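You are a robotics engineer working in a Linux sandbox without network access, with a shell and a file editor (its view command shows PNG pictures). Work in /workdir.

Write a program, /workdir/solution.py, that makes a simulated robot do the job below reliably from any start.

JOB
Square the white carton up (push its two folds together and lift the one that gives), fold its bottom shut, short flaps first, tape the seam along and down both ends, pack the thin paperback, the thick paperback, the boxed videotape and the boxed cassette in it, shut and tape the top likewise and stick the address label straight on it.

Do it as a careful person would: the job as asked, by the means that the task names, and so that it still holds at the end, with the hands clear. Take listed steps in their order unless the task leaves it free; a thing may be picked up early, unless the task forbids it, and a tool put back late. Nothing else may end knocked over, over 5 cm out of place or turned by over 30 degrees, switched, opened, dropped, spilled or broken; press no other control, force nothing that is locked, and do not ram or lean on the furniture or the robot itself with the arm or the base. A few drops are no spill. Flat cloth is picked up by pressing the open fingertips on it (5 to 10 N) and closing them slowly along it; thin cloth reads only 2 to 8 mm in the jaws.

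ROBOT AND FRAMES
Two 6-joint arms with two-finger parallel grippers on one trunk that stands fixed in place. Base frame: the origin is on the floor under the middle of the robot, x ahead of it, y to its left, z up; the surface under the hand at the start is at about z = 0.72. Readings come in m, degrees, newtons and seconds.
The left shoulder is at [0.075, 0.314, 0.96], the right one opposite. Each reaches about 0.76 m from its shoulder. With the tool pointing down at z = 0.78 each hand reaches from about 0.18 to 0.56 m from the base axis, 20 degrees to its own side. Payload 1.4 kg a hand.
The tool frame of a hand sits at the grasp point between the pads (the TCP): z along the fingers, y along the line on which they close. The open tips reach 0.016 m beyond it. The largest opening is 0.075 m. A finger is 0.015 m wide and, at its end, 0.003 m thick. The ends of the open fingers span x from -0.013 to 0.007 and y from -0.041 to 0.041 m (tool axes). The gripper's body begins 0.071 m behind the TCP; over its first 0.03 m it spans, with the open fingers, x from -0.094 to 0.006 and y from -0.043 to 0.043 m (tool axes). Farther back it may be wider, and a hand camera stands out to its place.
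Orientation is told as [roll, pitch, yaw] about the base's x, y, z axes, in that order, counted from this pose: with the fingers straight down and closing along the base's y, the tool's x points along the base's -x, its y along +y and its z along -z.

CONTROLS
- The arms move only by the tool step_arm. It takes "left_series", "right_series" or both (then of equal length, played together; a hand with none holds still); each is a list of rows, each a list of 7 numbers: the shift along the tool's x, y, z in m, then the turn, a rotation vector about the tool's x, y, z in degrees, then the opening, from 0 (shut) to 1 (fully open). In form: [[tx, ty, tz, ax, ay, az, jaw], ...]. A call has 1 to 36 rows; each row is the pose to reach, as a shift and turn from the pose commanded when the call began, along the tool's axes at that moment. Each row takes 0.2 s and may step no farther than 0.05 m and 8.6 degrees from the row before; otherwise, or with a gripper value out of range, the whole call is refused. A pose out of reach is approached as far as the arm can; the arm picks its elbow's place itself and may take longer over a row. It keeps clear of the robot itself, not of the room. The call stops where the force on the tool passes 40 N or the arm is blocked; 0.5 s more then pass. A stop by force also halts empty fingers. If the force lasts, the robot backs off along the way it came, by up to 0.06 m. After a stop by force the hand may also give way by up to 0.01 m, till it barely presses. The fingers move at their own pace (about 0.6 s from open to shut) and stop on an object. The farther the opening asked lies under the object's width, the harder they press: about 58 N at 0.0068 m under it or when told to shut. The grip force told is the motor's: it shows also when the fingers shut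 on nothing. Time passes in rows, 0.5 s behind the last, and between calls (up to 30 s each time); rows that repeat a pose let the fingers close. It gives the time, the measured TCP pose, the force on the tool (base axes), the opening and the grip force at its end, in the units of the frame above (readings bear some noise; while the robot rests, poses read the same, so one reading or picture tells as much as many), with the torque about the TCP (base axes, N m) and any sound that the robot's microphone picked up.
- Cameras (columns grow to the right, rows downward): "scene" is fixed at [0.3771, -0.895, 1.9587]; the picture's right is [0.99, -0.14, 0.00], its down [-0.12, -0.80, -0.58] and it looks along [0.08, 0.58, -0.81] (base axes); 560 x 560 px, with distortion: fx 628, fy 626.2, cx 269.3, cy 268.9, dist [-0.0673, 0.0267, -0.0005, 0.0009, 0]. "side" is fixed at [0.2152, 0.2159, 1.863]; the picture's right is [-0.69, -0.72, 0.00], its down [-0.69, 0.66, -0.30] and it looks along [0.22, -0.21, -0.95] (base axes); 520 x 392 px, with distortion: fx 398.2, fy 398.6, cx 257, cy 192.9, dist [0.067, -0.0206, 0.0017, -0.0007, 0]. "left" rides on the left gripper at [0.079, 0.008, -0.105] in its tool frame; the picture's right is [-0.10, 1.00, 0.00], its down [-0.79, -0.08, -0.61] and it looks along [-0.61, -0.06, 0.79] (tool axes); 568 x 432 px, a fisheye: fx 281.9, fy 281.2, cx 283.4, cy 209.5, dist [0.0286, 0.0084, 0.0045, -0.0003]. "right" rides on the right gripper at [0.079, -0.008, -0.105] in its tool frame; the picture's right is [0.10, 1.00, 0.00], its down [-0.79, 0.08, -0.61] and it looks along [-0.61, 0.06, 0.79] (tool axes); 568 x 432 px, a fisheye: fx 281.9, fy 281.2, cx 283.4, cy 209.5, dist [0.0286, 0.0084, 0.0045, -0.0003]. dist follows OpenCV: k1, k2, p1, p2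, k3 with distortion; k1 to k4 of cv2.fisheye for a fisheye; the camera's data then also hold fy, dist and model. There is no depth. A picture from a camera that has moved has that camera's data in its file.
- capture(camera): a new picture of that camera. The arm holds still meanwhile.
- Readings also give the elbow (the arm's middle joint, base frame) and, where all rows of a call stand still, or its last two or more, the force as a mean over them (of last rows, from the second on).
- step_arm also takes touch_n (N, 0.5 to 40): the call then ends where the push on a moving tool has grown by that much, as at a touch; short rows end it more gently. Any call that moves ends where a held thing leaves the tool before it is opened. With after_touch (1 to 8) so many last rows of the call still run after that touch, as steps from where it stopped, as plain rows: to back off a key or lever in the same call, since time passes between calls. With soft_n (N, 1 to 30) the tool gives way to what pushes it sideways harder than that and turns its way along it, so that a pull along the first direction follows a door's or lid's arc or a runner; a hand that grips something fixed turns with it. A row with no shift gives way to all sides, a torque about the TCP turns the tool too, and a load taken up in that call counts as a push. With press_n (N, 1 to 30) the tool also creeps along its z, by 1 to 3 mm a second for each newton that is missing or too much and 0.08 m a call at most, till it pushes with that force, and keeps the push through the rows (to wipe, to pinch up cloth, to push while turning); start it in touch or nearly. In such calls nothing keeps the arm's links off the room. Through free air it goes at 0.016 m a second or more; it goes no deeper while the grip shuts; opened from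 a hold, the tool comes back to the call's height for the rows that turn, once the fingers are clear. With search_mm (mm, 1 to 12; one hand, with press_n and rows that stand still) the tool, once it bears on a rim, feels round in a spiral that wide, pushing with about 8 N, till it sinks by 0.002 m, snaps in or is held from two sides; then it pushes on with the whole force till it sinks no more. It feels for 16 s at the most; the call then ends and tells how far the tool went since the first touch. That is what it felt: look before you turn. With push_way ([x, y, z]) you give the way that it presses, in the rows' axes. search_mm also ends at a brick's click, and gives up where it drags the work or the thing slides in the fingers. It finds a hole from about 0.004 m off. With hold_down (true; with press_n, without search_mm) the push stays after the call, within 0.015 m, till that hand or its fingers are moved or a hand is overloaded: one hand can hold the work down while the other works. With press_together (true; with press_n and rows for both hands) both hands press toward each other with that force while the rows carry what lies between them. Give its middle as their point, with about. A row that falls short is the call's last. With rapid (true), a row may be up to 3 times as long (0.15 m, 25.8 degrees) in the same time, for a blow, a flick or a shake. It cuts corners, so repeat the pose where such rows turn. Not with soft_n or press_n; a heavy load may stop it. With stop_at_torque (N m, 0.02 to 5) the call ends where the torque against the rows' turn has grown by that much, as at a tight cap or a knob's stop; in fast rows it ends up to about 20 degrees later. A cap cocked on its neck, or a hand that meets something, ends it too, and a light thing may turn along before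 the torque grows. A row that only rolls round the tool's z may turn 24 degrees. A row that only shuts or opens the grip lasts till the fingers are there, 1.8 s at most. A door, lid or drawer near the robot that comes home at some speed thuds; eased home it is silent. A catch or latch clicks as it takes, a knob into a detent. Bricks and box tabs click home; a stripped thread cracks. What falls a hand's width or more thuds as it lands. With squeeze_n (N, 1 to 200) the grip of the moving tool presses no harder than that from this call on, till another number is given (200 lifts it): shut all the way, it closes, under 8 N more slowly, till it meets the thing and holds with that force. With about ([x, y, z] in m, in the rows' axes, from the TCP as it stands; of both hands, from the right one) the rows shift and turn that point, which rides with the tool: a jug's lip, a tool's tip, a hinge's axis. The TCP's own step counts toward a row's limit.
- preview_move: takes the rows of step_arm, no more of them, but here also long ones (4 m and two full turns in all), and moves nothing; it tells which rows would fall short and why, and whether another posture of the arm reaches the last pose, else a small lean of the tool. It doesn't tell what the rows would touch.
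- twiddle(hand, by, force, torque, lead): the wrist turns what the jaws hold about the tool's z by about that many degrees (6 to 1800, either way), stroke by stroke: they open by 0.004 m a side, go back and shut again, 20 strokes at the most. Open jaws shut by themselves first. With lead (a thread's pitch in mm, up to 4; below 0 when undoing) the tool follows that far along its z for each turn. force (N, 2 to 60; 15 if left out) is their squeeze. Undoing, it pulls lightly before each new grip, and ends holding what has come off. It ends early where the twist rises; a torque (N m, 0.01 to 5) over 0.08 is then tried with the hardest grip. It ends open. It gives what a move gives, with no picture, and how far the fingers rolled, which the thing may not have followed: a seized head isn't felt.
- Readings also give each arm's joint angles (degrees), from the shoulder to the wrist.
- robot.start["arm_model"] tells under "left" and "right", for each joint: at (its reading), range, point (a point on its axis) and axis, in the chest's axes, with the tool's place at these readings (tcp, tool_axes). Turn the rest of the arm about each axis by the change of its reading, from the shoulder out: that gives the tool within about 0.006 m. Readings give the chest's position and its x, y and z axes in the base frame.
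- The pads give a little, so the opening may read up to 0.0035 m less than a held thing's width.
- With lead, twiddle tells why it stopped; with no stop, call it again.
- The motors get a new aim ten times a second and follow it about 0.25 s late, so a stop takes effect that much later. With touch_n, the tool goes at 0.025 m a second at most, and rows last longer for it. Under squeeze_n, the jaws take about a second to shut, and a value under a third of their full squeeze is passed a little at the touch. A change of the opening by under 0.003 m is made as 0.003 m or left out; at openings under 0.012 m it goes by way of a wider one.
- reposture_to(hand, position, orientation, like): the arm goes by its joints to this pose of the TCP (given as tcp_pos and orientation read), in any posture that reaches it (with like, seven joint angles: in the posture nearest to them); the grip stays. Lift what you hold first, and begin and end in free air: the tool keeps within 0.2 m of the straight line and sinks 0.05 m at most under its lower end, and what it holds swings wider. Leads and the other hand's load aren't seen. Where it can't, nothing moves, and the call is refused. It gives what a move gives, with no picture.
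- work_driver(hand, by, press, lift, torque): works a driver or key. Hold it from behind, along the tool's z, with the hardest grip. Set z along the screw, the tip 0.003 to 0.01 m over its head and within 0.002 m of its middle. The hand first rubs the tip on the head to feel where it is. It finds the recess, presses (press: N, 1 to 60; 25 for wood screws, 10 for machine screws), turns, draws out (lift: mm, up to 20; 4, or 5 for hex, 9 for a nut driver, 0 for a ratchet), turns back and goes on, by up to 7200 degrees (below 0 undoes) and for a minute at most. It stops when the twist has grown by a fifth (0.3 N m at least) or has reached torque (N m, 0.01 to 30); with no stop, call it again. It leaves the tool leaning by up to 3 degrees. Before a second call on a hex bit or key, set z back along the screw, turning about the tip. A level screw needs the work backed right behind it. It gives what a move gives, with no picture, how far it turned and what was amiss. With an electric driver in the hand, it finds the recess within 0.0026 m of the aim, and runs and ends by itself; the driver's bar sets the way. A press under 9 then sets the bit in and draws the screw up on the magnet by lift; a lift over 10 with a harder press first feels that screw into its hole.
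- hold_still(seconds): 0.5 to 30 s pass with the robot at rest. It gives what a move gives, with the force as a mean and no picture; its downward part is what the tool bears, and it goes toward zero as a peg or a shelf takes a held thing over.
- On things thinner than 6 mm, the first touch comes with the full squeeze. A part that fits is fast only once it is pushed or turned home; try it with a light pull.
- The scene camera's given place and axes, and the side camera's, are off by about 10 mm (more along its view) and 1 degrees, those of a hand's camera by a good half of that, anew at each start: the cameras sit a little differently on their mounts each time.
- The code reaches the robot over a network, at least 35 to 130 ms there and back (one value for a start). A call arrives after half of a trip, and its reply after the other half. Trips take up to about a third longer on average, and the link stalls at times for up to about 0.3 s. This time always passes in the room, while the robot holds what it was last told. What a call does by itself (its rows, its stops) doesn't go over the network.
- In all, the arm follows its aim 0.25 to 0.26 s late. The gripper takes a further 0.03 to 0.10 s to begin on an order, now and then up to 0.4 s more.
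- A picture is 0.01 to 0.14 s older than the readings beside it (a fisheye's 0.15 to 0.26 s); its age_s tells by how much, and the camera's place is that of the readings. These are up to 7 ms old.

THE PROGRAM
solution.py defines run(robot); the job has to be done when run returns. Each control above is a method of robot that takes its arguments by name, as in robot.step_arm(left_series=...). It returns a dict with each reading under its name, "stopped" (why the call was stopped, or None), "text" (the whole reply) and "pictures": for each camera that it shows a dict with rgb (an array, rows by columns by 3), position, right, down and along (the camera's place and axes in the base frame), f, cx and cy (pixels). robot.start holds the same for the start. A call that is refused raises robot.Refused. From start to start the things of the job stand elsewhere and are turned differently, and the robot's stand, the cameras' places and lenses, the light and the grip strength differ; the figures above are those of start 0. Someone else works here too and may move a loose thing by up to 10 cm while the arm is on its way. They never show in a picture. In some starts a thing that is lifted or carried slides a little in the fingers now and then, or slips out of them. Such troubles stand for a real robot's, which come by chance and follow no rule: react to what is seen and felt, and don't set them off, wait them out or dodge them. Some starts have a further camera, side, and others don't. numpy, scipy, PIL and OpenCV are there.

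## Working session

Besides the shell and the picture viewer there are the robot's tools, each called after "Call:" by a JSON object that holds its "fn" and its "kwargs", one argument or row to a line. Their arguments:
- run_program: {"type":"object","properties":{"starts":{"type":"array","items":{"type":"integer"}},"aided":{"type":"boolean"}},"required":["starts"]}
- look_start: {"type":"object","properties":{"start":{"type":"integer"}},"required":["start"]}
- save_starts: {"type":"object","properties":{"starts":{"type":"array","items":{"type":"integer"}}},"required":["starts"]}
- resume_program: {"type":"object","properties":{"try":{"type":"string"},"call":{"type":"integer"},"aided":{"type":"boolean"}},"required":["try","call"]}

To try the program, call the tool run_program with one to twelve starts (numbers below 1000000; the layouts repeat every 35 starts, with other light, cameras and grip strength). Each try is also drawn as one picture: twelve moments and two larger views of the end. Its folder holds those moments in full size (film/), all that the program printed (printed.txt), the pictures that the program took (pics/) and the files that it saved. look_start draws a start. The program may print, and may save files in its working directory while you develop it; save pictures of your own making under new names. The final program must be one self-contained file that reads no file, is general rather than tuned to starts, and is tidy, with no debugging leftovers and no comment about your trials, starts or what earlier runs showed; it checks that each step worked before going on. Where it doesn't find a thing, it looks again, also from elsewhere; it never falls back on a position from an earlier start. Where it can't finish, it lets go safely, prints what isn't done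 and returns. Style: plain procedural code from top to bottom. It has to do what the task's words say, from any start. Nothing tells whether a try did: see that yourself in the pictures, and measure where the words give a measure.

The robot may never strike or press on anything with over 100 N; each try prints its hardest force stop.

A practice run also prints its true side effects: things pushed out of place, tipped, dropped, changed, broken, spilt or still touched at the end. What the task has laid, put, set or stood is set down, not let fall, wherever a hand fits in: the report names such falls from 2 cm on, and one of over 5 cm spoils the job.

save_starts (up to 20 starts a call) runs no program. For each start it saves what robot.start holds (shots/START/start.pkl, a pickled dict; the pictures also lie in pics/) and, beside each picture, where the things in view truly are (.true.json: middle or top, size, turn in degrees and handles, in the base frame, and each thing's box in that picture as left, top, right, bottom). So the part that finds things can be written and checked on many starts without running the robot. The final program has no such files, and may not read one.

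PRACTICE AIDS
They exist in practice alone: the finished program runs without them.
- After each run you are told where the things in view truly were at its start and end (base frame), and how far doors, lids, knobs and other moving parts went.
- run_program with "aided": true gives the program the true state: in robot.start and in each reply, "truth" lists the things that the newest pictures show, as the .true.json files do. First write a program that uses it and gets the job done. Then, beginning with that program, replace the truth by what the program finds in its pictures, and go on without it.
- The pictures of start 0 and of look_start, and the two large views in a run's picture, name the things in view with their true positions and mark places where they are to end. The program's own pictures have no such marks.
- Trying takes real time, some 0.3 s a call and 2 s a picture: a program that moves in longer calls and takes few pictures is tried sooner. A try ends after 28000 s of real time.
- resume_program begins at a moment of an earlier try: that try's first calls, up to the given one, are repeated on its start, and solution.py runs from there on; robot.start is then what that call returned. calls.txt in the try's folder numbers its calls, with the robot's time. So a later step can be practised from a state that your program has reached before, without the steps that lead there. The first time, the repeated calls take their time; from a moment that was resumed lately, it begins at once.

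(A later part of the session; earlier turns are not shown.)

```bash
cd /workdir && cat src/ORDER && wc -l src/*.py exp/f1.py && cat mk.sh && cat exp/f1.py
```

```text
base
move
cam
calib
see
carton
things
square
stand
fold
gun
tape
turn
pack
label
   209 src/base.py
    95 src/calib.py
    71 src/cam.py
   127 src/carton.py
   205 src/dbg.py
   142 src/fold.py
   116 src/gun.py
    64 src/label.py
   225 src/move.py
   217 src/pack.py
    95 src/see.py
   177 src/square.py
   122 src/stand.py
    92 src/tape.py
   136 src/things.py
    69 src/turn.py
    26 exp/f1.py
  2188 total
#!/bin/bash
# usage: [RES="run:call run:call"] mk.sh exp/file.py   (sources listed in src/ORDER)
f=$1; shift
cat $(sed 's#.*#src/&.py#' src/ORDER) src/dbg.py > solution.py
if [ -n "$RES" ]; then python3 - >> solution.py <<P
import pickle,glob,base64,zlib
out=[]
for item in "$RES".split():
    run,call=item.split(':')
    d=(glob.glob('runs/'+run) or glob.glob('runs/'+run+'_*'))[0]; best=None
    with open(d+'/states.pkl','rb') as f:
        while True:
            try: n,st=pickle.load(f)
            except EOFError: break
            if n==int(call) and not best: best=(n,st)
    assert best, item
    out.append(best)
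print('_RESUME = "%s"'%base64.b64encode(zlib.compress(pickle.dumps(out))).decode())
P
fi
cat $f >> solution.py
python3 -c "import ast;ast.parse(open('solution.py').read())"


def shut_and_tape(end, depth):
    return [(f"near {end} flap", crease_near_flap), (f"three {end} flaps", lambda: fold_three_flaps(depth)), (f"last {end} flap", crease_last_flap),
            (f"{end} held", hold_shut), (f"gun for {end}", fetch_gun), (f"{end} taped", tape_seam)]


def run(robot):
    robot = begin(robot)
    stages = [("found", find_things), ("square", square_up), ("stood", stand_up), *shut_and_tape("bottom", 0.024), ("laid", lay_down), ("turned", stand_up),
              *[(name, pack_next) for name in ITEMS], *shut_and_tape("top", 0.012), ("gun back", lambda: shift_gun(S["gun's place"])), ("label", stick_label)]
    done = S.setdefault("done", [])
    last = max([-1] + [k for k, (name, _) in enumerate(stages) if name in done])
    for name, stage in stages[last + 1:]:
        for k in range(4):
            try:
                stage()
                break
            except Again as why:
                log("   AGAIN", name, why)
        else:
            raise Trouble(name)
        done.append(name)
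        if name == "found":
            align()
        mark(name)
```

```bash
cd /workdir && cat src/base.py src/move.py
```

```text
import functools
import math
import re
import numpy as np
import cv2
from scipy.spatial.transform import Rotation

HANDS = ("left", "right")
DOWN = np.diag([-1.0, 1.0, -1.0])
EX, EY, EZ = np.eye(3)
TABLE = 0.72
FINGER_END = np.array([0, 0, 0.016])
S = {}


class Trouble(Exception):
    """A step that can't be done."""


class Again(Trouble):
    """A step that has to be begun anew."""


def vec(*a):
    return np.array(a, float)


def unit(v):
    v = np.asarray(v, float)
    return v / np.linalg.norm(v)


def sind(a):
    return math.sin(math.radians(a))


def cosd(a):
    return math.cos(math.radians(a))


def heading(v):
    return math.degrees(math.atan2(v[1], v[0]))


def wrapped(angle, period=360):
    return (angle + period / 2) % period - period / 2


def rot(axis, deg):
    return turned(unit(axis) * deg)


def rotvec(R):
    return np.degrees(Rotation.from_matrix(R).as_rotvec())


def turned(degrees):
    """The rotation that a rotation vector stands for."""
    return cv2.Rodrigues(np.radians(degrees))[0]


def square(M):
    """The rotation nearest to M."""
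    U, _, V = np.linalg.svd(M)
    return U @ V


def axes(z, x=None, y=None):
    """Tool axes from the fingers' direction and a wish for the tool's x or y."""
    z = unit(z)
    if x is not None:
        y = unit(np.cross(z, x))
    else:
        y = unit(np.asarray(y, float) - z * np.dot(y, z))
    return np.column_stack([np.cross(y, z), y, z])


# ---------------------------------------------------------------- arm model

JOINTS = [0, 1, 3, 4, 5, 6]
UPRIGHT = vec(0, 0, 90, 0, 90, 0)
SOFT = np.degrees(1 / vec(250, 320, 300, 17, 14, 8))    # degrees by which a motor yields to 1 N m
FLEX = vec(0.07, 0.05, 0.08, 0.28, 0.7, 0.8)            # degrees by which a link then bends, unseen by the motor


def chain(points, dirs, angles, p, R):
    """Turns a tool pose and the joints themselves about the joints, from the shoulder out."""
    T, t, new_points, new_dirs = np.eye(3), np.zeros(3), [], []
    for a, c, d in zip(dirs, points, np.radians(angles)):
        new_points.append(T @ c + t)
        new_dirs.append(T @ a)
        J = cv2.Rodrigues(a * d)[0]
        t = t + T @ (c - J @ c)
        T = T @ J
    return T @ p + t, T @ R, np.array(new_points), np.array(new_dirs)


def load_arms(start):
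    chest, A = np.array(start["chest position"]), np.array(start["chest axes"]).T
    for h in HANDS:
        m = start["arm_model"][h]
        rest = chain(chest + np.array(m["point"])[JOINTS] @ A.T, [unit(A @ m["axis"][j]) for j in JOINTS],
                     UPRIGHT - np.array(m["at"])[JOINTS], chest + A @ m["tcp"], square(A @ np.array(m["tool_axes"]).T))
        S[h] = dict(rest=rest, shoulder=rest[2][0], range=np.array(m["range"])[JOINTS], offset=np.zeros(6),
                    base=(np.zeros(3), np.eye(3)))


def forward(h, q):
    """TCP, tool axes, joint points and joint axes at the joint angles q."""
    p, R, points, dirs = S[h]["rest"]
    p, R, points, dirs = chain(points, dirs, q - UPRIGHT, p, R)
    t, T = S[h]["base"]
    return T @ p + t, T @ R, points @ T.T + t, dirs @ T.T


def solve(h, p, R):
    """Joint angles for poses, and the least room (degrees) left to a joint's limit; below 0 if out of reach."""
    tcp, R0, pts, dirs = S[h]["rest"]
    t, T = S[h]["base"]
    p, R = (p - t) @ T, T.T @ R
    side = dirs[0, 2]
    wrist = vec(pts[4, 0], pts[4, 1], pts[5, 2])
    W = p + R @ (R0.T @ (wrist - tcp)) - pts[0]
    psi = np.arctan2(W[..., 1], W[..., 0])
    M = R @ R0.T
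    c, s = np.cos(psi)[..., None], np.sin(psi)[..., None]
    r0, r1, r2 = c * M[..., 0, :] + s * M[..., 1, :], c * M[..., 1, :] - s * M[..., 0, :], M[..., 2, :]
    pitch, yaw = np.arctan2(-r2[..., 0], r0[..., 0]), np.arcsin(np.clip(r1[..., 0], -1, 1))
    roll = np.arctan2(-r1[..., 2], r1[..., 1])
    link = wrist[0] - pts[3, 0]
    x = np.hypot(W[..., 0], W[..., 1]) - link * np.cos(pitch) - (pts[1, 0] - pts[0, 0])
    z = W[..., 2] + link * np.sin(pitch) - (pts[1, 2] - pts[0, 2])
    upper, fore = pts[2, 2] - pts[1, 2], (pts[3] - pts[2])[[0, 2]]
    lower = np.linalg.norm(fore)
    cos = (x * x + z * z - upper ** 2 - lower ** 2) / (2 * upper * lower)
    bend = np.arccos(np.clip(cos, -1, 1))
    q2 = np.arctan2(x, z) - np.arctan2(lower * np.sin(bend), upper + lower * np.cos(bend))
    q3 = bend + math.atan2(fore[1], fore[0])
    q = np.degrees(np.stack([side * psi, q2, q3, pitch - q2 - q3 + math.pi / 2, math.pi / 2 - side * yaw, side * roll], -1))
    low, high = S[h]["range"].T + S[h]["offset"]
    room = np.minimum(np.minimum(q - low, high - q).min(-1), np.degrees(bend) - 20)
    return q, np.where(cos > 1, -20 - 100 * (cos - 1), room)


def droop(h, q):
    """Degrees by which the links bend under their own weight."""
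    p, R, points, dirs = forward(h, q)
    torque = np.zeros(6)
    for k, weight, at in ((2, 10, points[1:3].mean(0)), (3, 9, points[2:4].mean(0)), (4, 4, points[4]), (5, 4, points[5]),
                          (6, 7, p + R @ vec(-0.03, 0, -0.09))):
        torque[:k] -= weight * (dirs[:k, 0] * (at[1] - points[:k, 1]) - dirs[:k, 1] * (at[0] - points[:k, 0]))
    return FLEX * torque


def give(h, q, force, at):
    """Degrees by which the joints give way while the hand pushes with a force at a point."""
    _, _, points, dirs = forward(h, q)
    return np.cross(dirs, at - points) @ force * (SOFT + FLEX)


# ---------------------------------------------------------------- room for a hand

def line(a, b, n, radius):
    t = np.arange(n)[:, None] / (n - 1)
    return np.append(a, radius) * (1 - t) + np.append(b, radius) * t


@functools.lru_cache(None)
def hand_balls(jaw):
    """Balls (x, y, z, radius) in the tool frame that outline the fingers and the palm."""
    w, parts = jaw * 0.0375, []
    for s in (-1, 1):
        for x0, x1, x2 in ((0.007, 0.007, 0.005), (0.001, -0.013, -0.035), (-0.005, -0.033, -0.075)):
            parts += [line((x0, s * (w + 0.0023), 0.016), (x1, s * (w + 0.009), -0.014), 4, 0),
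                      line((x1, s * (w + 0.009), -0.014), (x2, s * (w + 0.028), -0.06), 5, 0),
                      line((x0, s * w, 0.016), (x2, s * w, -0.06), 5, 0)]
    return np.vstack(parts + [line((-0.088, y, -0.08), (-0.008, y, -0.08), 5, 0.016) for y in (-0.03, 0, 0.03)])


WRIST = np.vstack([line((-0.044, 0, -0.11), (-0.044, 0, -0.19), 4, 0.032), line((0, 0, -0.124), (0.07, 0, -0.122), 6, 0.007),
                   [(0.086, 0, -0.118, 0.022)]])


def arm_balls(h, p, R, jaw, q=None):
    """Balls in the base frame that outline the hand, what it holds, and last the wrist and the arm."""
    balls = np.vstack([hand_balls(round(jaw, 1))] + S[h].get("load", []) + [WRIST])
    _, _, points, dirs = forward(h, solve(h, p, R)[0] if q is None else q)
    wrist, up = p + R @ vec(-0.044, 0, -0.166), dirs[4] * S[h]["rest"][3][4, 2]
    return np.vstack([np.c_[p + balls[:, :3] @ R.T, balls[:, 3]], line(wrist + 0.05 * up, wrist + 0.08 * up, 2, 0.045),
                      line(points[3], wrist + 0.06 * up, 3, 0.04), line(points[2], points[3], 7, 0.042),
                      line(points[1], points[2], 7, 0.042)])


def box(centre, size, R=np.eye(3)):
    return np.asarray(centre, float), np.asarray(size, float) / 2, R


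def gap(balls, boxes):
    """The least distance from balls to boxes; below 0 where they overlap."""
    if not boxes:
        return 1.0
    centre, half, R = (np.array(part) for part in zip(*boxes))
    q = np.abs((balls[:, :3] - centre[:, None]) @ R) - half[:, None]
    return (np.sqrt((np.maximum(q, 0) ** 2).sum(2)) + np.minimum(q.max(2), 0) - balls[:, 3]).min()


def between(a, b):
    """The least distance between two sets of balls."""
    return (np.linalg.norm(a[:, None, :3] - b[None, :, :3], axis=2) - a[:, None, 3] - b[None, :, 3]).min()


# ---------------------------------------------------------------- moving

def note(r):
    """Keeps a reply, and where the hands truly are."""
    S["last"] = r
    for h in HANDS:
        m = S[h]
        m["read"] = np.array(r[h + "_joint angles"])[JOINTS]
        m["width"], m["force"] = r[h + "_width"], np.array(r[h + "_wrist_force"])
        m["lag"] = m.get("sent", m["read"]) - m["read"]
        place(h)
    return r


def place(h):
    m = S[h]
    m["q"] = m["read"] + m["offset"] + droop(h, m["read"]) - FLEX / SOFT * m["lag"]
    m["p"], m["R"] = forward(h, m["q"])[:2]


def stay(h):
    """Follows the robot when it makes the pose that it has reached its command."""
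    m = S[h]
    m["sent"] = m["read"]
    m["aim"] = forward(h, m["read"] + m["offset"] + droop(h, m["read"]))[:2]


def begin(robot):
    S["robot"] = robot
    S["room"] = {"table": [box((0.6, 0, TABLE - 0.05), (0.75, 2, 0.1)), box((-0.1, 0, 0.68), (0.4, 0.8, 0.4))]}
    S["fixed"] = [name for name in robot.start["pictures"] if name not in HANDS]
    S.update({name: {} for name in S["fixed"]})
    load_arms(robot.start)
    note(robot.start)
    for h in HANDS:
        stay(h)
        S[h]["jaw"] = min(1.0, S[h]["width"] / 0.075)


def blend(a, b, t):
    return a[0] + t * (b[0] - a[0]), a[1] @ Rotation.from_rotvec(t * Rotation.from_matrix(a[1].T @ b[1]).as_rotvec()).as_matrix()


def within_reach(h, p, R, margin=4.0):
    """The axes R, pitched as little as needed for the arm to reach p."""
    if solve(h, p, R)[1] >= margin:
        return R
    pitches = np.array(sorted(range(-70, 71), key=abs))
    across = unit(np.cross(EZ, p - S[h]["shoulder"]))
    choices = Rotation.from_rotvec(np.radians(pitches)[:, None] * across).as_matrix() @ R
    room = solve(h, p, choices)[1]
    return choices[np.argmax(np.minimum(room, margin))]


def play(tracks, **options):
    """Runs rows of true (position, axes, jaw) for one or both hands."""
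    for k in range(0, len(next(iter(tracks.values()))), 36):
        series = {}
        for h, track in tracks.items():
            m = S[h]
            p0, R0 = forward(h, m["sent"])[:2]
            series[h + "_series"] = []
            for p, R, m["jaw"] in track[k:k + 36]:
                q = solve(h, p, R)[0]
                m["sent"], m["aim"] = q - m["offset"] - droop(h, q), (p, R)
                if m.get("weight"):
                    m["sent"] = m["sent"] + give(h, q, m["weight"][0] * EZ, p + R @ m["weight"][1])
                p, R = forward(h, m["sent"])[:2]
                series[h + "_series"].append(np.r_[R0.T @ (p - p0), rotvec(R0.T @ R), m["jaw"]].tolist())
        r = S["robot"].step_arm(**series, **options)
        if not r["stopped"] and "out of reach" in r["text"]:
            r["stopped"] = "out of reach"
        if r["stopped"]:
            for h in HANDS if "passed its limit" in r["stopped"] else tracks:
                S[h]["read"] = np.array(r[h + "_joint angles"])[JOINTS]
                stay(h)
            note(r)
            done = k + int(re.search(r"row (\d+)|$", r["stopped"])[1] or 36)
            if "left the tool" in r["stopped"] and done < len(track) and not any(S[h].get("load") for h in tracks):
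                return go(**{h: track[done:] for h, track in tracks.items()}, **options)
            return r
        note(r)
    return r


def rows(ways, step, turn):
    """Cuts lists of way points, one list for each hand, into rows that are short enough."""
    now = {h: (*S[h]["aim"], S[h]["jaw"]) for h in ways}
    tracks = {h: [] for h in ways}
    for k in range(max(len(w) for w in ways.values())):
        to = {}
        for h, w in ways.items():
            given = (tuple(w[k]) + (None, None))[:3] if k < len(w) else (None, None, None)
            to[h] = tuple(old if new is None else new for old, new in zip(now[h], given))
        n = max(max(1, math.ceil(np.linalg.norm(to[h][0] - now[h][0]) / step - 1e-6),
                    math.ceil(np.linalg.norm(rotvec(now[h][1].T @ to[h][1])) / turn - 1e-6)) for h in ways)
        for h in ways:
            tracks[h] += [(*blend(now[h], to[h], (i + 1) / n), to[h][2]) for i in range(n)]
        now = to
    return tracks


def go(left=None, right=None, step=0.03, turn=7.0, rest=0, **options):
    """Moves through lists of way points (position, axes, jaw); None keeps a part as it is."""
    ways = {h: w if isinstance(w, list) else [w] for h, w in (("left", left), ("right", right)) if w is not None}
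    tracks = {h: [(p, within_reach(h, p, R), jaw) for p, R, jaw in track] for h, track in rows(ways, step, turn).items()}
    return play({h: track + track[-1:] * rest for h, track in rows(tracks, 0.047, 8.1).items()}, **options)


def other(h):
    return HANDS[1 - HANDS.index(h)]


def obstacles(*without):
    return [b for name, boxes in S["room"].items() if name not in without for b in boxes]


def route(h, goal, margin=0.025):
    """Way points to a pose along straight lines of the joints, with a detour where something is in the way."""
    jaw, boxes = max(S[h]["jaw"], goal[2]), obstacles()
    fellow = arm_balls(other(h), *S[other(h)]["aim"], S[other(h)]["jaw"])[::2]

    def clearance(q):
        balls = arm_balls(h, *forward(h, q)[:2], jaw, q)
        return min(gap(balls, boxes), between(balls[::2], fellow) - 0.02)

    def joints(p, R, up=0.0, back=0.0):
        p = p + up * EZ + back * unit((S[h]["shoulder"] - p) * vec(1, 1, 0))
        low, high = S[h]["range"].T + S[h]["offset"]
        return np.clip(solve(h, p, within_reach(h, p, R, 8))[0], low + 5, high - 5)

    a, b = S[h]["aim"], (goal[0], within_reach(h, *goal[:2]))
    qa, qb = solve(h, *a)[0], solve(h, *b)[0]
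    ca, cb = min(margin, clearance(qa)), min(margin, clearance(qb))
    detours = [[]]
    for up, back in ((0.04, 0), (0.08, 0), (0.08, 0.06), (0.13, 0.03), (0.13, 0.1), (0.2, 0.06), (0.2, 0.14), (0.27, 0.1)):
        ua, ub = joints(*a, up, back * 0.5), joints(*b, up, back * 0.5)
        detours += [[ub], [ua], [ua, ub], [ua, joints(*blend(a, b, 0.5), up * 1.3, back), ub]]
    best = (-1.0, None)
    for via in detours:
        stops = [qa] + via + [qb]
        path = np.vstack([np.linspace(p, q, 2 + int(np.abs(q - p).max() / 5))[1:] for p, q in zip(stops, stops[1:])])
        worst = 0.0
        for i in np.random.default_rng(0).permutation(len(path)):
            need = min(margin, ca + 0.0006 * np.abs(path[i] - qa).max(), cb + 0.0006 * np.abs(path[i] - qb).max())
            worst = min(worst, clearance(path[i]) - need)
            if worst < best[0]:
                break
        if worst > best[0]:
            best = (worst, path)
        if worst > -0.002:
            break
    return [forward(h, q)[:2] + (goal[2],) for q in best[1][:-1]] + [b + (goal[2],)]


def travel(h, goal, **options):
    return go(**{h: route(h, goal)}, step=0.045, turn=8.0, **options)


def finger(p, R, jaw, side=0):
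    """The way point that puts the outer corner of one finger's end (side 1 or -1), or the point between both, at p."""
    return np.asarray(p) - R @ vec(0.001, side * (jaw * 0.0375 + 0.0023), 0.016), R, jaw


def finger_now(h, side=0):
    return S[h]["p"] + S[h]["R"] @ vec(0.001, side * (S[h]["width"] / 2 + 0.0023), 0.016)


def moved(way, shift, jaw=None):
    return way[0] + shift, way[1], way[2] if jaw is None else jaw


def ease(h, ways, *without):
    """How well a hand can take way points: the least of its room in the joints (3 mm a degree) and its gap to things."""
    least, boxes = 1.0, obstacles(*without)
    for p, R, jaw in ways:
        q, room = solve(h, p, R)
        if room < 0:
            return room / 1000
        least = min(least, room / 300, gap(arm_balls(h, p, R, jaw, q), boxes))
    return least


def leaning(h, way, force, at=None):
    """The way point to command so that the hand stays at `way` while it pushes with `force` at the point `at`."""
    p, R = way[:2]
    q = solve(h, p, within_reach(h, p, R))[0]
    p0, R0 = forward(h, q)[:2]
    p1, R1 = forward(h, q + give(h, q, force, p + R @ FINGER_END if at is None else at))[:2]
    return (p + p1 - p0, R1 @ R0.T @ R) + tuple(way[2:])


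def settle(most=0.025, times=2, **ways):
    """Commands beyond way points by what the soft arms lack, till the fingertips are there."""
    for _ in range(times):
        moves = {}
        for h, (p, R, jaw) in ways.items():
            lack = p + R @ FINGER_END - S[h]["p"] - S[h]["R"] @ FINGER_END
            beyond = S[h]["aim"][0] + 0.9 * lack - p
            if np.linalg.norm(lack) > 0.0025:
                moves[h] = (p + beyond * min(1.0, most / np.linalg.norm(beyond)), S[h]["aim"][1], jaw)
        if not moves:
            return
        go(**moves, step=0.012)


def reach_to(h, way, times=3, step=0.015):
    """Goes to a way point from near by, commanding beyond it by what the hand lacks."""
    m = S[h]
    lack = m["aim"][0] - m["p"] + (m["aim"][1] - m["R"]) @ FINGER_END
    go(**{h: moved(way, lack * vec(0.8, 0.8, 0))}, step=step, rest=1)
    settle(times=times, **{h: way})


def search(merit, starts, spread, tries=120):
    """The numbers near one of the starts that have the most merit, and that merit."""
    dice = np.random.default_rng(1)
    best = sorted(((merit(vec(*x)), vec(*x)) for x in starts), key=lambda b: -b[0])[:3]
    for k in range(tries):
        i = k % len(best) if k < 0.6 * tries else int(np.argmax([b[0] for b in best]))
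        x = best[i][1] + dice.normal(size=len(spread)) * spread * (1.1 - k / tries) * (dice.random(len(spread)) < 0.7)
        best[i] = max(best[i], (merit(x), x), key=lambda b: b[0])
    return max(best, key=lambda b: b[0])[::-1]
```

```bash
cd /workdir && cat src/square.py src/stand.py
```

```text
# ---------------------------------------------------------------- squaring the carton up

FOLD = 0.187
BITE_LEAN = 25
BITES = [(0.0034, 0.0084), (0.0026, 0.0074), (0.004, 0.0094), (0.0034, 0.0084)]


def fold_axes(yaw, lean, pitch):
    return rot(EZ, yaw + 90) @ rot(EX, lean) @ rot(EY, -pitch) @ DOWN


def fold_ways(at, yaw, pitches, heights=BITES[0]):
    """Each hand leans one fingertip on the table beside its fold, which puts the other at the height of the crease."""
    d, floor, ways = rot(EZ, yaw) @ EX, vec(at[0], at[1], TABLE), []
    for side, lean, pitch, height in zip((-1, 1), (20, BITE_LEAN), pitches, heights):
        across = height / sind(lean)
        ways.append(finger(floor + side * (FOLD + 0.006 + across * cosd(lean)) * d, fold_axes(yaw, side * lean, pitch),
                           (across - 0.0046) / 0.075, -side))
    return ways


def flat_rim(at, yaw):
    corners = np.c_[oblong(0, 0, 0.374, 0.276), np.full(4, TABLE + 0.004)] @ rot(EZ, yaw).T + vec(at[0], at[1], 0)
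    return np.vstack([line(a, b, 9, 0)[1:] for a, b in zip(corners, np.roll(corners, 1, 0))])


def room_to_square(at, yaw):
    """How much room there is to square the carton up at a place, and the best pitch for each hand."""
    d, floor = rot(EZ, yaw) @ EX, vec(at[0], at[1], TABLE)
    least = min(gap(flat_rim(at, yaw), obstacles("table", "carton")) + 0.008, at[0] - FOLD * abs(d[0]) - 0.07 * abs(d[1]) - S["edge"])
    pitches = []
    for k, h in enumerate(HANDS):
        options = []
        for pitch in (0, 8, 16):
            later = (finger(floor - 0.045 * d, fold_axes(yaw, -34, pitch), 0, -1),
                     finger(floor + 0.17 * d + 0.15 * EZ, fold_axes(yaw, BITE_LEAN, pitch), 0.2, 1))[k]
            options.append((min(ease(h, [fold_ways(at, yaw, (pitch, pitch))[k], later], "table", "carton"), 0.02) - pitch * 2e-4, pitch))
            if options[-1][0] > 0.0165:
                break
        least = min(least, max(options)[0])
        pitches.append(max(options)[1])
    return least, pitches


def flat_spot():
    return S["carton"]["at"] * vec(1, 1, 0) + TABLE * EZ, heading(S["carton"]["R"][:, 0])


def place_to_square():
    """The roomiest place near by to which the flat carton can slide."""
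    (at, yaw), things = flat_spot(), obstacles("table", "carton")
    now, clear = vec(at[0], at[1], yaw), min(gap(flat_rim(at, yaw), things), 0.005)

    def merit(x):
        graze = min(gap(flat_rim(y[:2], y[2]), things) for y in np.linspace(now, x, 8)[1:]) - clear
        return min(room_to_square(x[:2], x[2])[0], 0.014) + 1.5 * min(graze, 0) - 0.02 * np.linalg.norm(x[:2] - at[:2]) - 4e-5 * abs(x[2] - yaw)
    lane = (S["rack"][0][1] + S["board"][0][1]) / 2
    starts = [(x, lane + y, w) for x in (0.38, 0.43, 0.48) for y in (0, 0.025, 0.05) for w in range(-120, -59, 15)]
    x = search(merit, [now] + starts, (0.02, 0.02, 8), 200)[0]
    return vec(x[0], x[1], TABLE), x[2]


def flat_has_moved():
    if not has_moved("flat carton", flat_spot(), pictures(*HANDS)):
        return False
    find_flat(*flat_spot())
    return True


def find_flat(at, yaw):
    aside(*HANDS)
    put_carton(lying(*spot_of("flat carton", pictures(*HANDS), at, 0.15, yaw, 60), 2))


def slide_flat(to):
    """Drags the flat carton toward a place with a fingertip of each hand pressed on it."""
    at, yaw = flat_spot()
    part = min(1.0, 55 / (abs(to[1] - yaw) + 1e-6))
    to, turn = at + part * (to[0] - at), part * (to[1] - yaw)
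    paths = {}
    for h, side in zip(HANDS, (1, -1)):
        def ways(x):
            return [finger(at + t * (to - at) + rot(EZ, (t - 0.5) * turn) @ vec(x[0], side * x[1], 0.01),
                           rot(EZ, heading(at + side * 0.1 * EY - S[h]["shoulder"])) @ rot(EY, -x[2]) @ DOWN, 0.0) for t in np.linspace(0, 1, 5)]
        paths[h] = ways(max(((0, y, tilt) for tilt in (15, 25, 35) for y in (0.1, 0.085)),
                            key=lambda x: min(ease(h, ways(x), "table", "carton"), 0.02)))
        travel(h, moved(paths[h][0], 0.05 * EZ))
    if flat_has_moved():
        return
    drag = {h: 3 * (path[-1][0] - path[0][0]) / (np.linalg.norm(path[-1][0] - path[0][0]) + 0.003) - 4 * EZ for h, path in paths.items()}
    go(**{h: [moved(path[0], 0.01 * EZ), leaning(h, path[0], -4 * EZ)] for h, path in paths.items()}, step=0.015, rest=1)
    goals = {h: finger_now(h) + path[-1][0] - path[0][0] for h, path in paths.items()}
    go(**{h: [leaning(h, way, drag[h]) for way in path[1:]] for h, path in paths.items()}, step=0.012, rest=1)
    for _ in range(2):
        lack = {h: (goals[h] - finger_now(h)) * vec(1, 1, 0) for h in HANDS}
        go(**{h: (S[h]["aim"][0] + np.clip(lack[h], -0.015, 0.015),) for h in HANDS}, step=0.008, rest=1)
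    go(**{h: [(S[h]["p"], S[h]["R"]), (S[h]["p"] + 0.05 * EZ,)] for h in HANDS}, step=0.02)
    log("   slid to", to, yaw + turn)
    find_flat(to, yaw + turn)


def push_folds(at, yaw, pitches, heights):
    """Pushes the folds together and lifts the one that gives till the carton is past square; gives its middle if it opened."""
    d = rot(EZ, yaw) @ EX
    left, right = fold_ways(at, yaw, pitches, heights)
    go(left=[moved(left, 0.015 * EZ), leaning("left", moved(left, -0.004 * EZ), -6 * EZ)], right=[moved(right, 0.015 * EZ), moved(right, 0.006 * EZ)],
       step=0.012, rest=1)
    for _ in range(3):
        go(right=moved(right, -0.006 * EZ), step=0.0008, touch_n=7)
        if finger_now("right", -1)[2] < TABLE + 0.0035:
            break
    rising, staying = finger_now("right", 1), finger_now("left", -1)
    staying = (rising - 0.37 * d) * vec(1, 1, 0) + staying[2] * EZ

    def folds(shear, lift=0.002):
        shift = 0.14 * (1 - cosd(min(shear, 90))) * d
        return staying + shift, rising + shift + WIDE * (cosd(shear) - 1) * d + (WIDE * (sind(shear) - sind(2)) + lift) * EZ

    def left_at(p, force, lean=20):
        return leaning("left", finger(p, fold_axes(yaw, -lean, pitches[0]), left[2], -1), force)

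    def right_at(p, force, lean=BITE_LEAN):
        return leaning("right", finger(p, fold_axes(yaw, lean, pitches[1]), right[2], 1), force, p)

    def squeeze(*steps):
        pairs = [(folds(shear, lift), push, np.interp(shear, (25, 92), (20, 34))) for shear, push, lift in steps]
        go(left=[left_at(a, push * unit(c - a), lean) for (a, c), push, lean in pairs],
           right=[right_at(c, push * unit(a - c)) for (a, c), push, _ in pairs], step=0.02, turn=5)
    span = lambda: np.linalg.norm(finger_now("left", -1) - finger_now("right", 1))
    go(left=left_at(staying, 5 * d - 5 * EZ), step=0.008, rest=1)
    go(left=left_at(staying, 11 * d - 4 * EZ), right=right_at(rising, -8 * d - 3 * EZ), step=0.02, turn=5)
    squeeze(*[(2, push, 0.02) for push in (12, 14, 17, 20, 23)], (8, 25, 0.012), (15, 21, 0.005), (25, 14, 0.002), (40, 10, 0.002))
    tt("40"); log("   span", span())
    if not 0.325 < span() < 0.362:
        squeeze((20, 10, 0), (2, 8, 0), (2, 0, 0))
        go(left=[moved(left, 0.01 * EZ), moved(left, 0.06 * EZ)], right=[moved(right, 0.01 * EZ), moved(right, 0.06 * EZ)])
        return None
    squeeze(*[(shear, 8, 0.002) for shear in (50, 60, 70, 80, 92)])
    a, c = folds(92)
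    go(left=left_at(a, 0 * d, 34), right=right_at(c, -4 * d - 10 * EZ), step=0.01)
    go(left=[left_at(a - 0.03 * d + 0.02 * EZ, 0 * d, 30), left_at(a - 0.06 * d + 0.21 * EZ, 0 * d)])
    go(right=[right_at(folds(shear)[1], -4 * sind(shear) * d - 10 * EZ, 22 - (shear - 90) * 0.2) for shear in range(100, 141, 10)], step=0.02)
    note(S["robot"].hold_still(seconds=10))
    go(right=[right_at(folds(shear)[1], 0 * d, 12) for shear in range(135, 70, -10)], step=0.02)
    go(right=moved(S["right"]["aim"] + (None,), 0.02 * d + 0.06 * EZ))
    return staying + 0.25 * d


def square_up():
    slides = 0
    for heights in BITES:
        for _ in range(7):
            at, yaw = flat_spot()
            room, pitches = room_to_square(at, yaw)
            log("   room", room, at, yaw)
            if room < 0.008 - 0.002 * slides:
                to = place_to_square()
                if room_to_square(*to)[0] > room + 0.003:
                    slide_flat(to)
                    slides += 1
                    continue
            mark("placed")
            for h, way in zip(HANDS, fold_ways(at, yaw, pitches, heights)):
                travel(h, moved(way, 0.05 * EZ))
            if not flat_has_moved():
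                break
        centre = push_folds(*flat_spot(), pitches, heights)
        if centre is not None:
            aside(*HANDS)
            c = best_fit(pictures(*HANDS), [lying(centre, yaw, 88)], shear=15)
            log("   fit", c["at"], heading(c["R"][:, 0]), c["shear"], c["seen"]); tt("after")
            if c["seen"] > 0.6 and abs(c["shear"] - 90) < 20:
                return put_carton(c)
        find_flat(at, yaw)
    raise Trouble("the carton is not squared up")


# ---------------------------------------------------------------- keeping track of the carton

WORK, FACING = (0.44, -0.035, 134), (0.41, -0.02, 86)


def apart(a, b, near, turn):
    """Whether two states of the carton differ by more than a distance or a turn."""
    return np.linalg.norm(a["at"] - b["at"]) > near or abs(wrapped(heading(a["R"][:, 0]) - heading(b["R"][:, 0]))) > turn


def best_fit(cams, guesses, **freedom):
    """The guess that fits the pictures best, near by or else farther off."""
    fits = [fit_carton(cams, guesses[0], **freedom)]
    if fits[0]["seen"] < 0.65:
        fits += [search_carton(cams, guess) for guess in guesses]
    return max(fits, key=lambda fit: fit["seen"])


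def watch(*hands, flaps=None):
    """Looks at the carton without moving, and tells whether it is where it was."""
    old = S["carton"]
    if flaps is not None:
        old["flaps"][0] = flaps
    new = best_fit(pictures(*hands), [old])
    if new["seen"] > 0.5:
        put_carton(new)
    return new["seen"] > 0.4 and not apart(old, new, 0.014, 6)


def locate(*others):
    """Takes both hands aside and finds the carton, as it was last told or as one of the other guesses."""
    guesses = [S["carton"], *others]
    aside(*HANDS)
    cams = pictures(*HANDS)
    for sideways in (0, 25, -25, None):
        c = best_fit(cams, guesses, shift=0.03, turn=10, shear=6)
        if c["seen"] > 0.45:
            return put_carton(c)
        if sideways is None:
            raise Trouble("the carton is not found")
        log("   locate again", c["seen"])
        cams = []
        for h in HANDS:
            cams.append(view(h, guesses[0]["at"], sideways, 0.34))
            aside(h)
        cams += pictures()


def approach(**ways):
    """Takes hands to way points by the carton, and makes sure that it is still there."""
    for h, way in ways.items():
        travel(h, way)
    old = S["carton"]
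    if not watch(*[h for h in HANDS if h not in ways]):
        raise Again("the carton was moved")
    put_carton(old)


# ---------------------------------------------------------------- standing the carton up

def upright(x, y, azimuth, like):
    """A carton like the given one, standing on the end that is not worked on."""
    below = FLAP if like["flaps"][1].max() < 45 else CARD
    return carton(vec(x, y, TABLE + below + HIGH / 2), rot(EZ, azimuth), like["shear"], like["flaps"])


def carton_balls(c):
    return np.c_[rims(c).reshape(-1, 3)[::3], np.zeros(256)]


def work_spot(c, wish=WORK):
    """The carton standing where both hands can work on it."""
    things = obstacles("table", "carton")

    def merit(x):
        return min(gap(carton_balls(upright(*x, c)), things), 0.025) - np.abs(x - wish) @ (0.3, 0.2, 0.002)
    return upright(*search(merit, [wish], (0.01, 0.015, 2), 40)[0], c)


def stand_up():
    """Takes the lying carton by its upper long flap and stands it on its far end."""
    locate()
    c = S["carton"]
    goal = work_spot(c)
    yaw, reach = heading(c["R"][:, 0]), TABLE - goal["at"][2]
    turn = wrapped(heading(-goal["R"][:, 0]) - yaw)

    def posed(s, lift, bend):
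        R = rot(EZ, turn * s * s) @ rot(c["R"][:, 0], -90 * s) @ c["R"]
        at = c["at"] + (goal["at"] - c["at"]) * s * (2 - s)
        at[2] = TABLE + lift - R[2] @ vec(0, -WIDE / 2 - CARD, reach)
        return carton(at, R, c["shear"], c["flaps"] + np.array([[0, -bend * (1 - s), 0, 0], [0] * 4]))

    def grip(x, s, lift=0.004, jaw=0.0):
        now = posed(s, lift, x[2])
        hinge, along, up, out = flap(now, 1, now["flaps"][0, 1])
        return hinge + 0.045 * up + x[0] * along + out * CARD / 2, axes(-cosd(x[1]) * up - sind(x[1]) * along, y=out), jaw

    def before(x, back):
        p, R, _ = grip(x, 0)
        return p - 0.018 * R[:, 1] - back * R[:, 2], R, 1.0

    def merit(x):
        ways = [before(x, 0.07)] + [grip(x, s) for s in (0, 0.3, 0.6, 1)]
        return min(ease("left", ways, "carton"), 0.025) - np.abs(x - (0.03, 40, 28)) @ (0.1, 2e-4, 4e-4)
    x, room = search(merit, [(0.03, 40, 28)], (0.015, 8, 4), 40)
    log("   stand", x, room, goal["at"], heading(goal["R"][:, 0]), min(gap(carton_balls(posed(s, 0.004, 0)), obstacles("table", "carton")) for s in np.linspace(0, 1, 9)))
    approach(left=before(x, 0.08))
    go(left=before(x, 0), step=0.015, rest=1)
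    p, R, _ = grip(x, 0)
    go(left=[(p - share * 0.018 * R[:, 1], R, jaw) for share, jaw in ((0.6, 0.6), (0.3, 0.3), (0, 0.1), (0, 0))], rest=2, squeeze_n=200)
    log("   width", S["left"]["width"])
    go(left=[grip(x, s) for s in np.linspace(0, 1, 9)[1:]] + [grip(x, 1, 0)], step=0.02, rest=2)
    p, R, _ = grip(x, 1, 0)
    go(left=[(p, R, 0.2), (p, R, 0.4), (p, R, 0.4), (p - 0.08 * R[:, 2],)], step=0.02)
    put_carton(goal)
    locate(c)
    check("stood")
    if S["carton"]["R"][2, 2] < 0.9:
        raise Again("the carton is not stood up")
```

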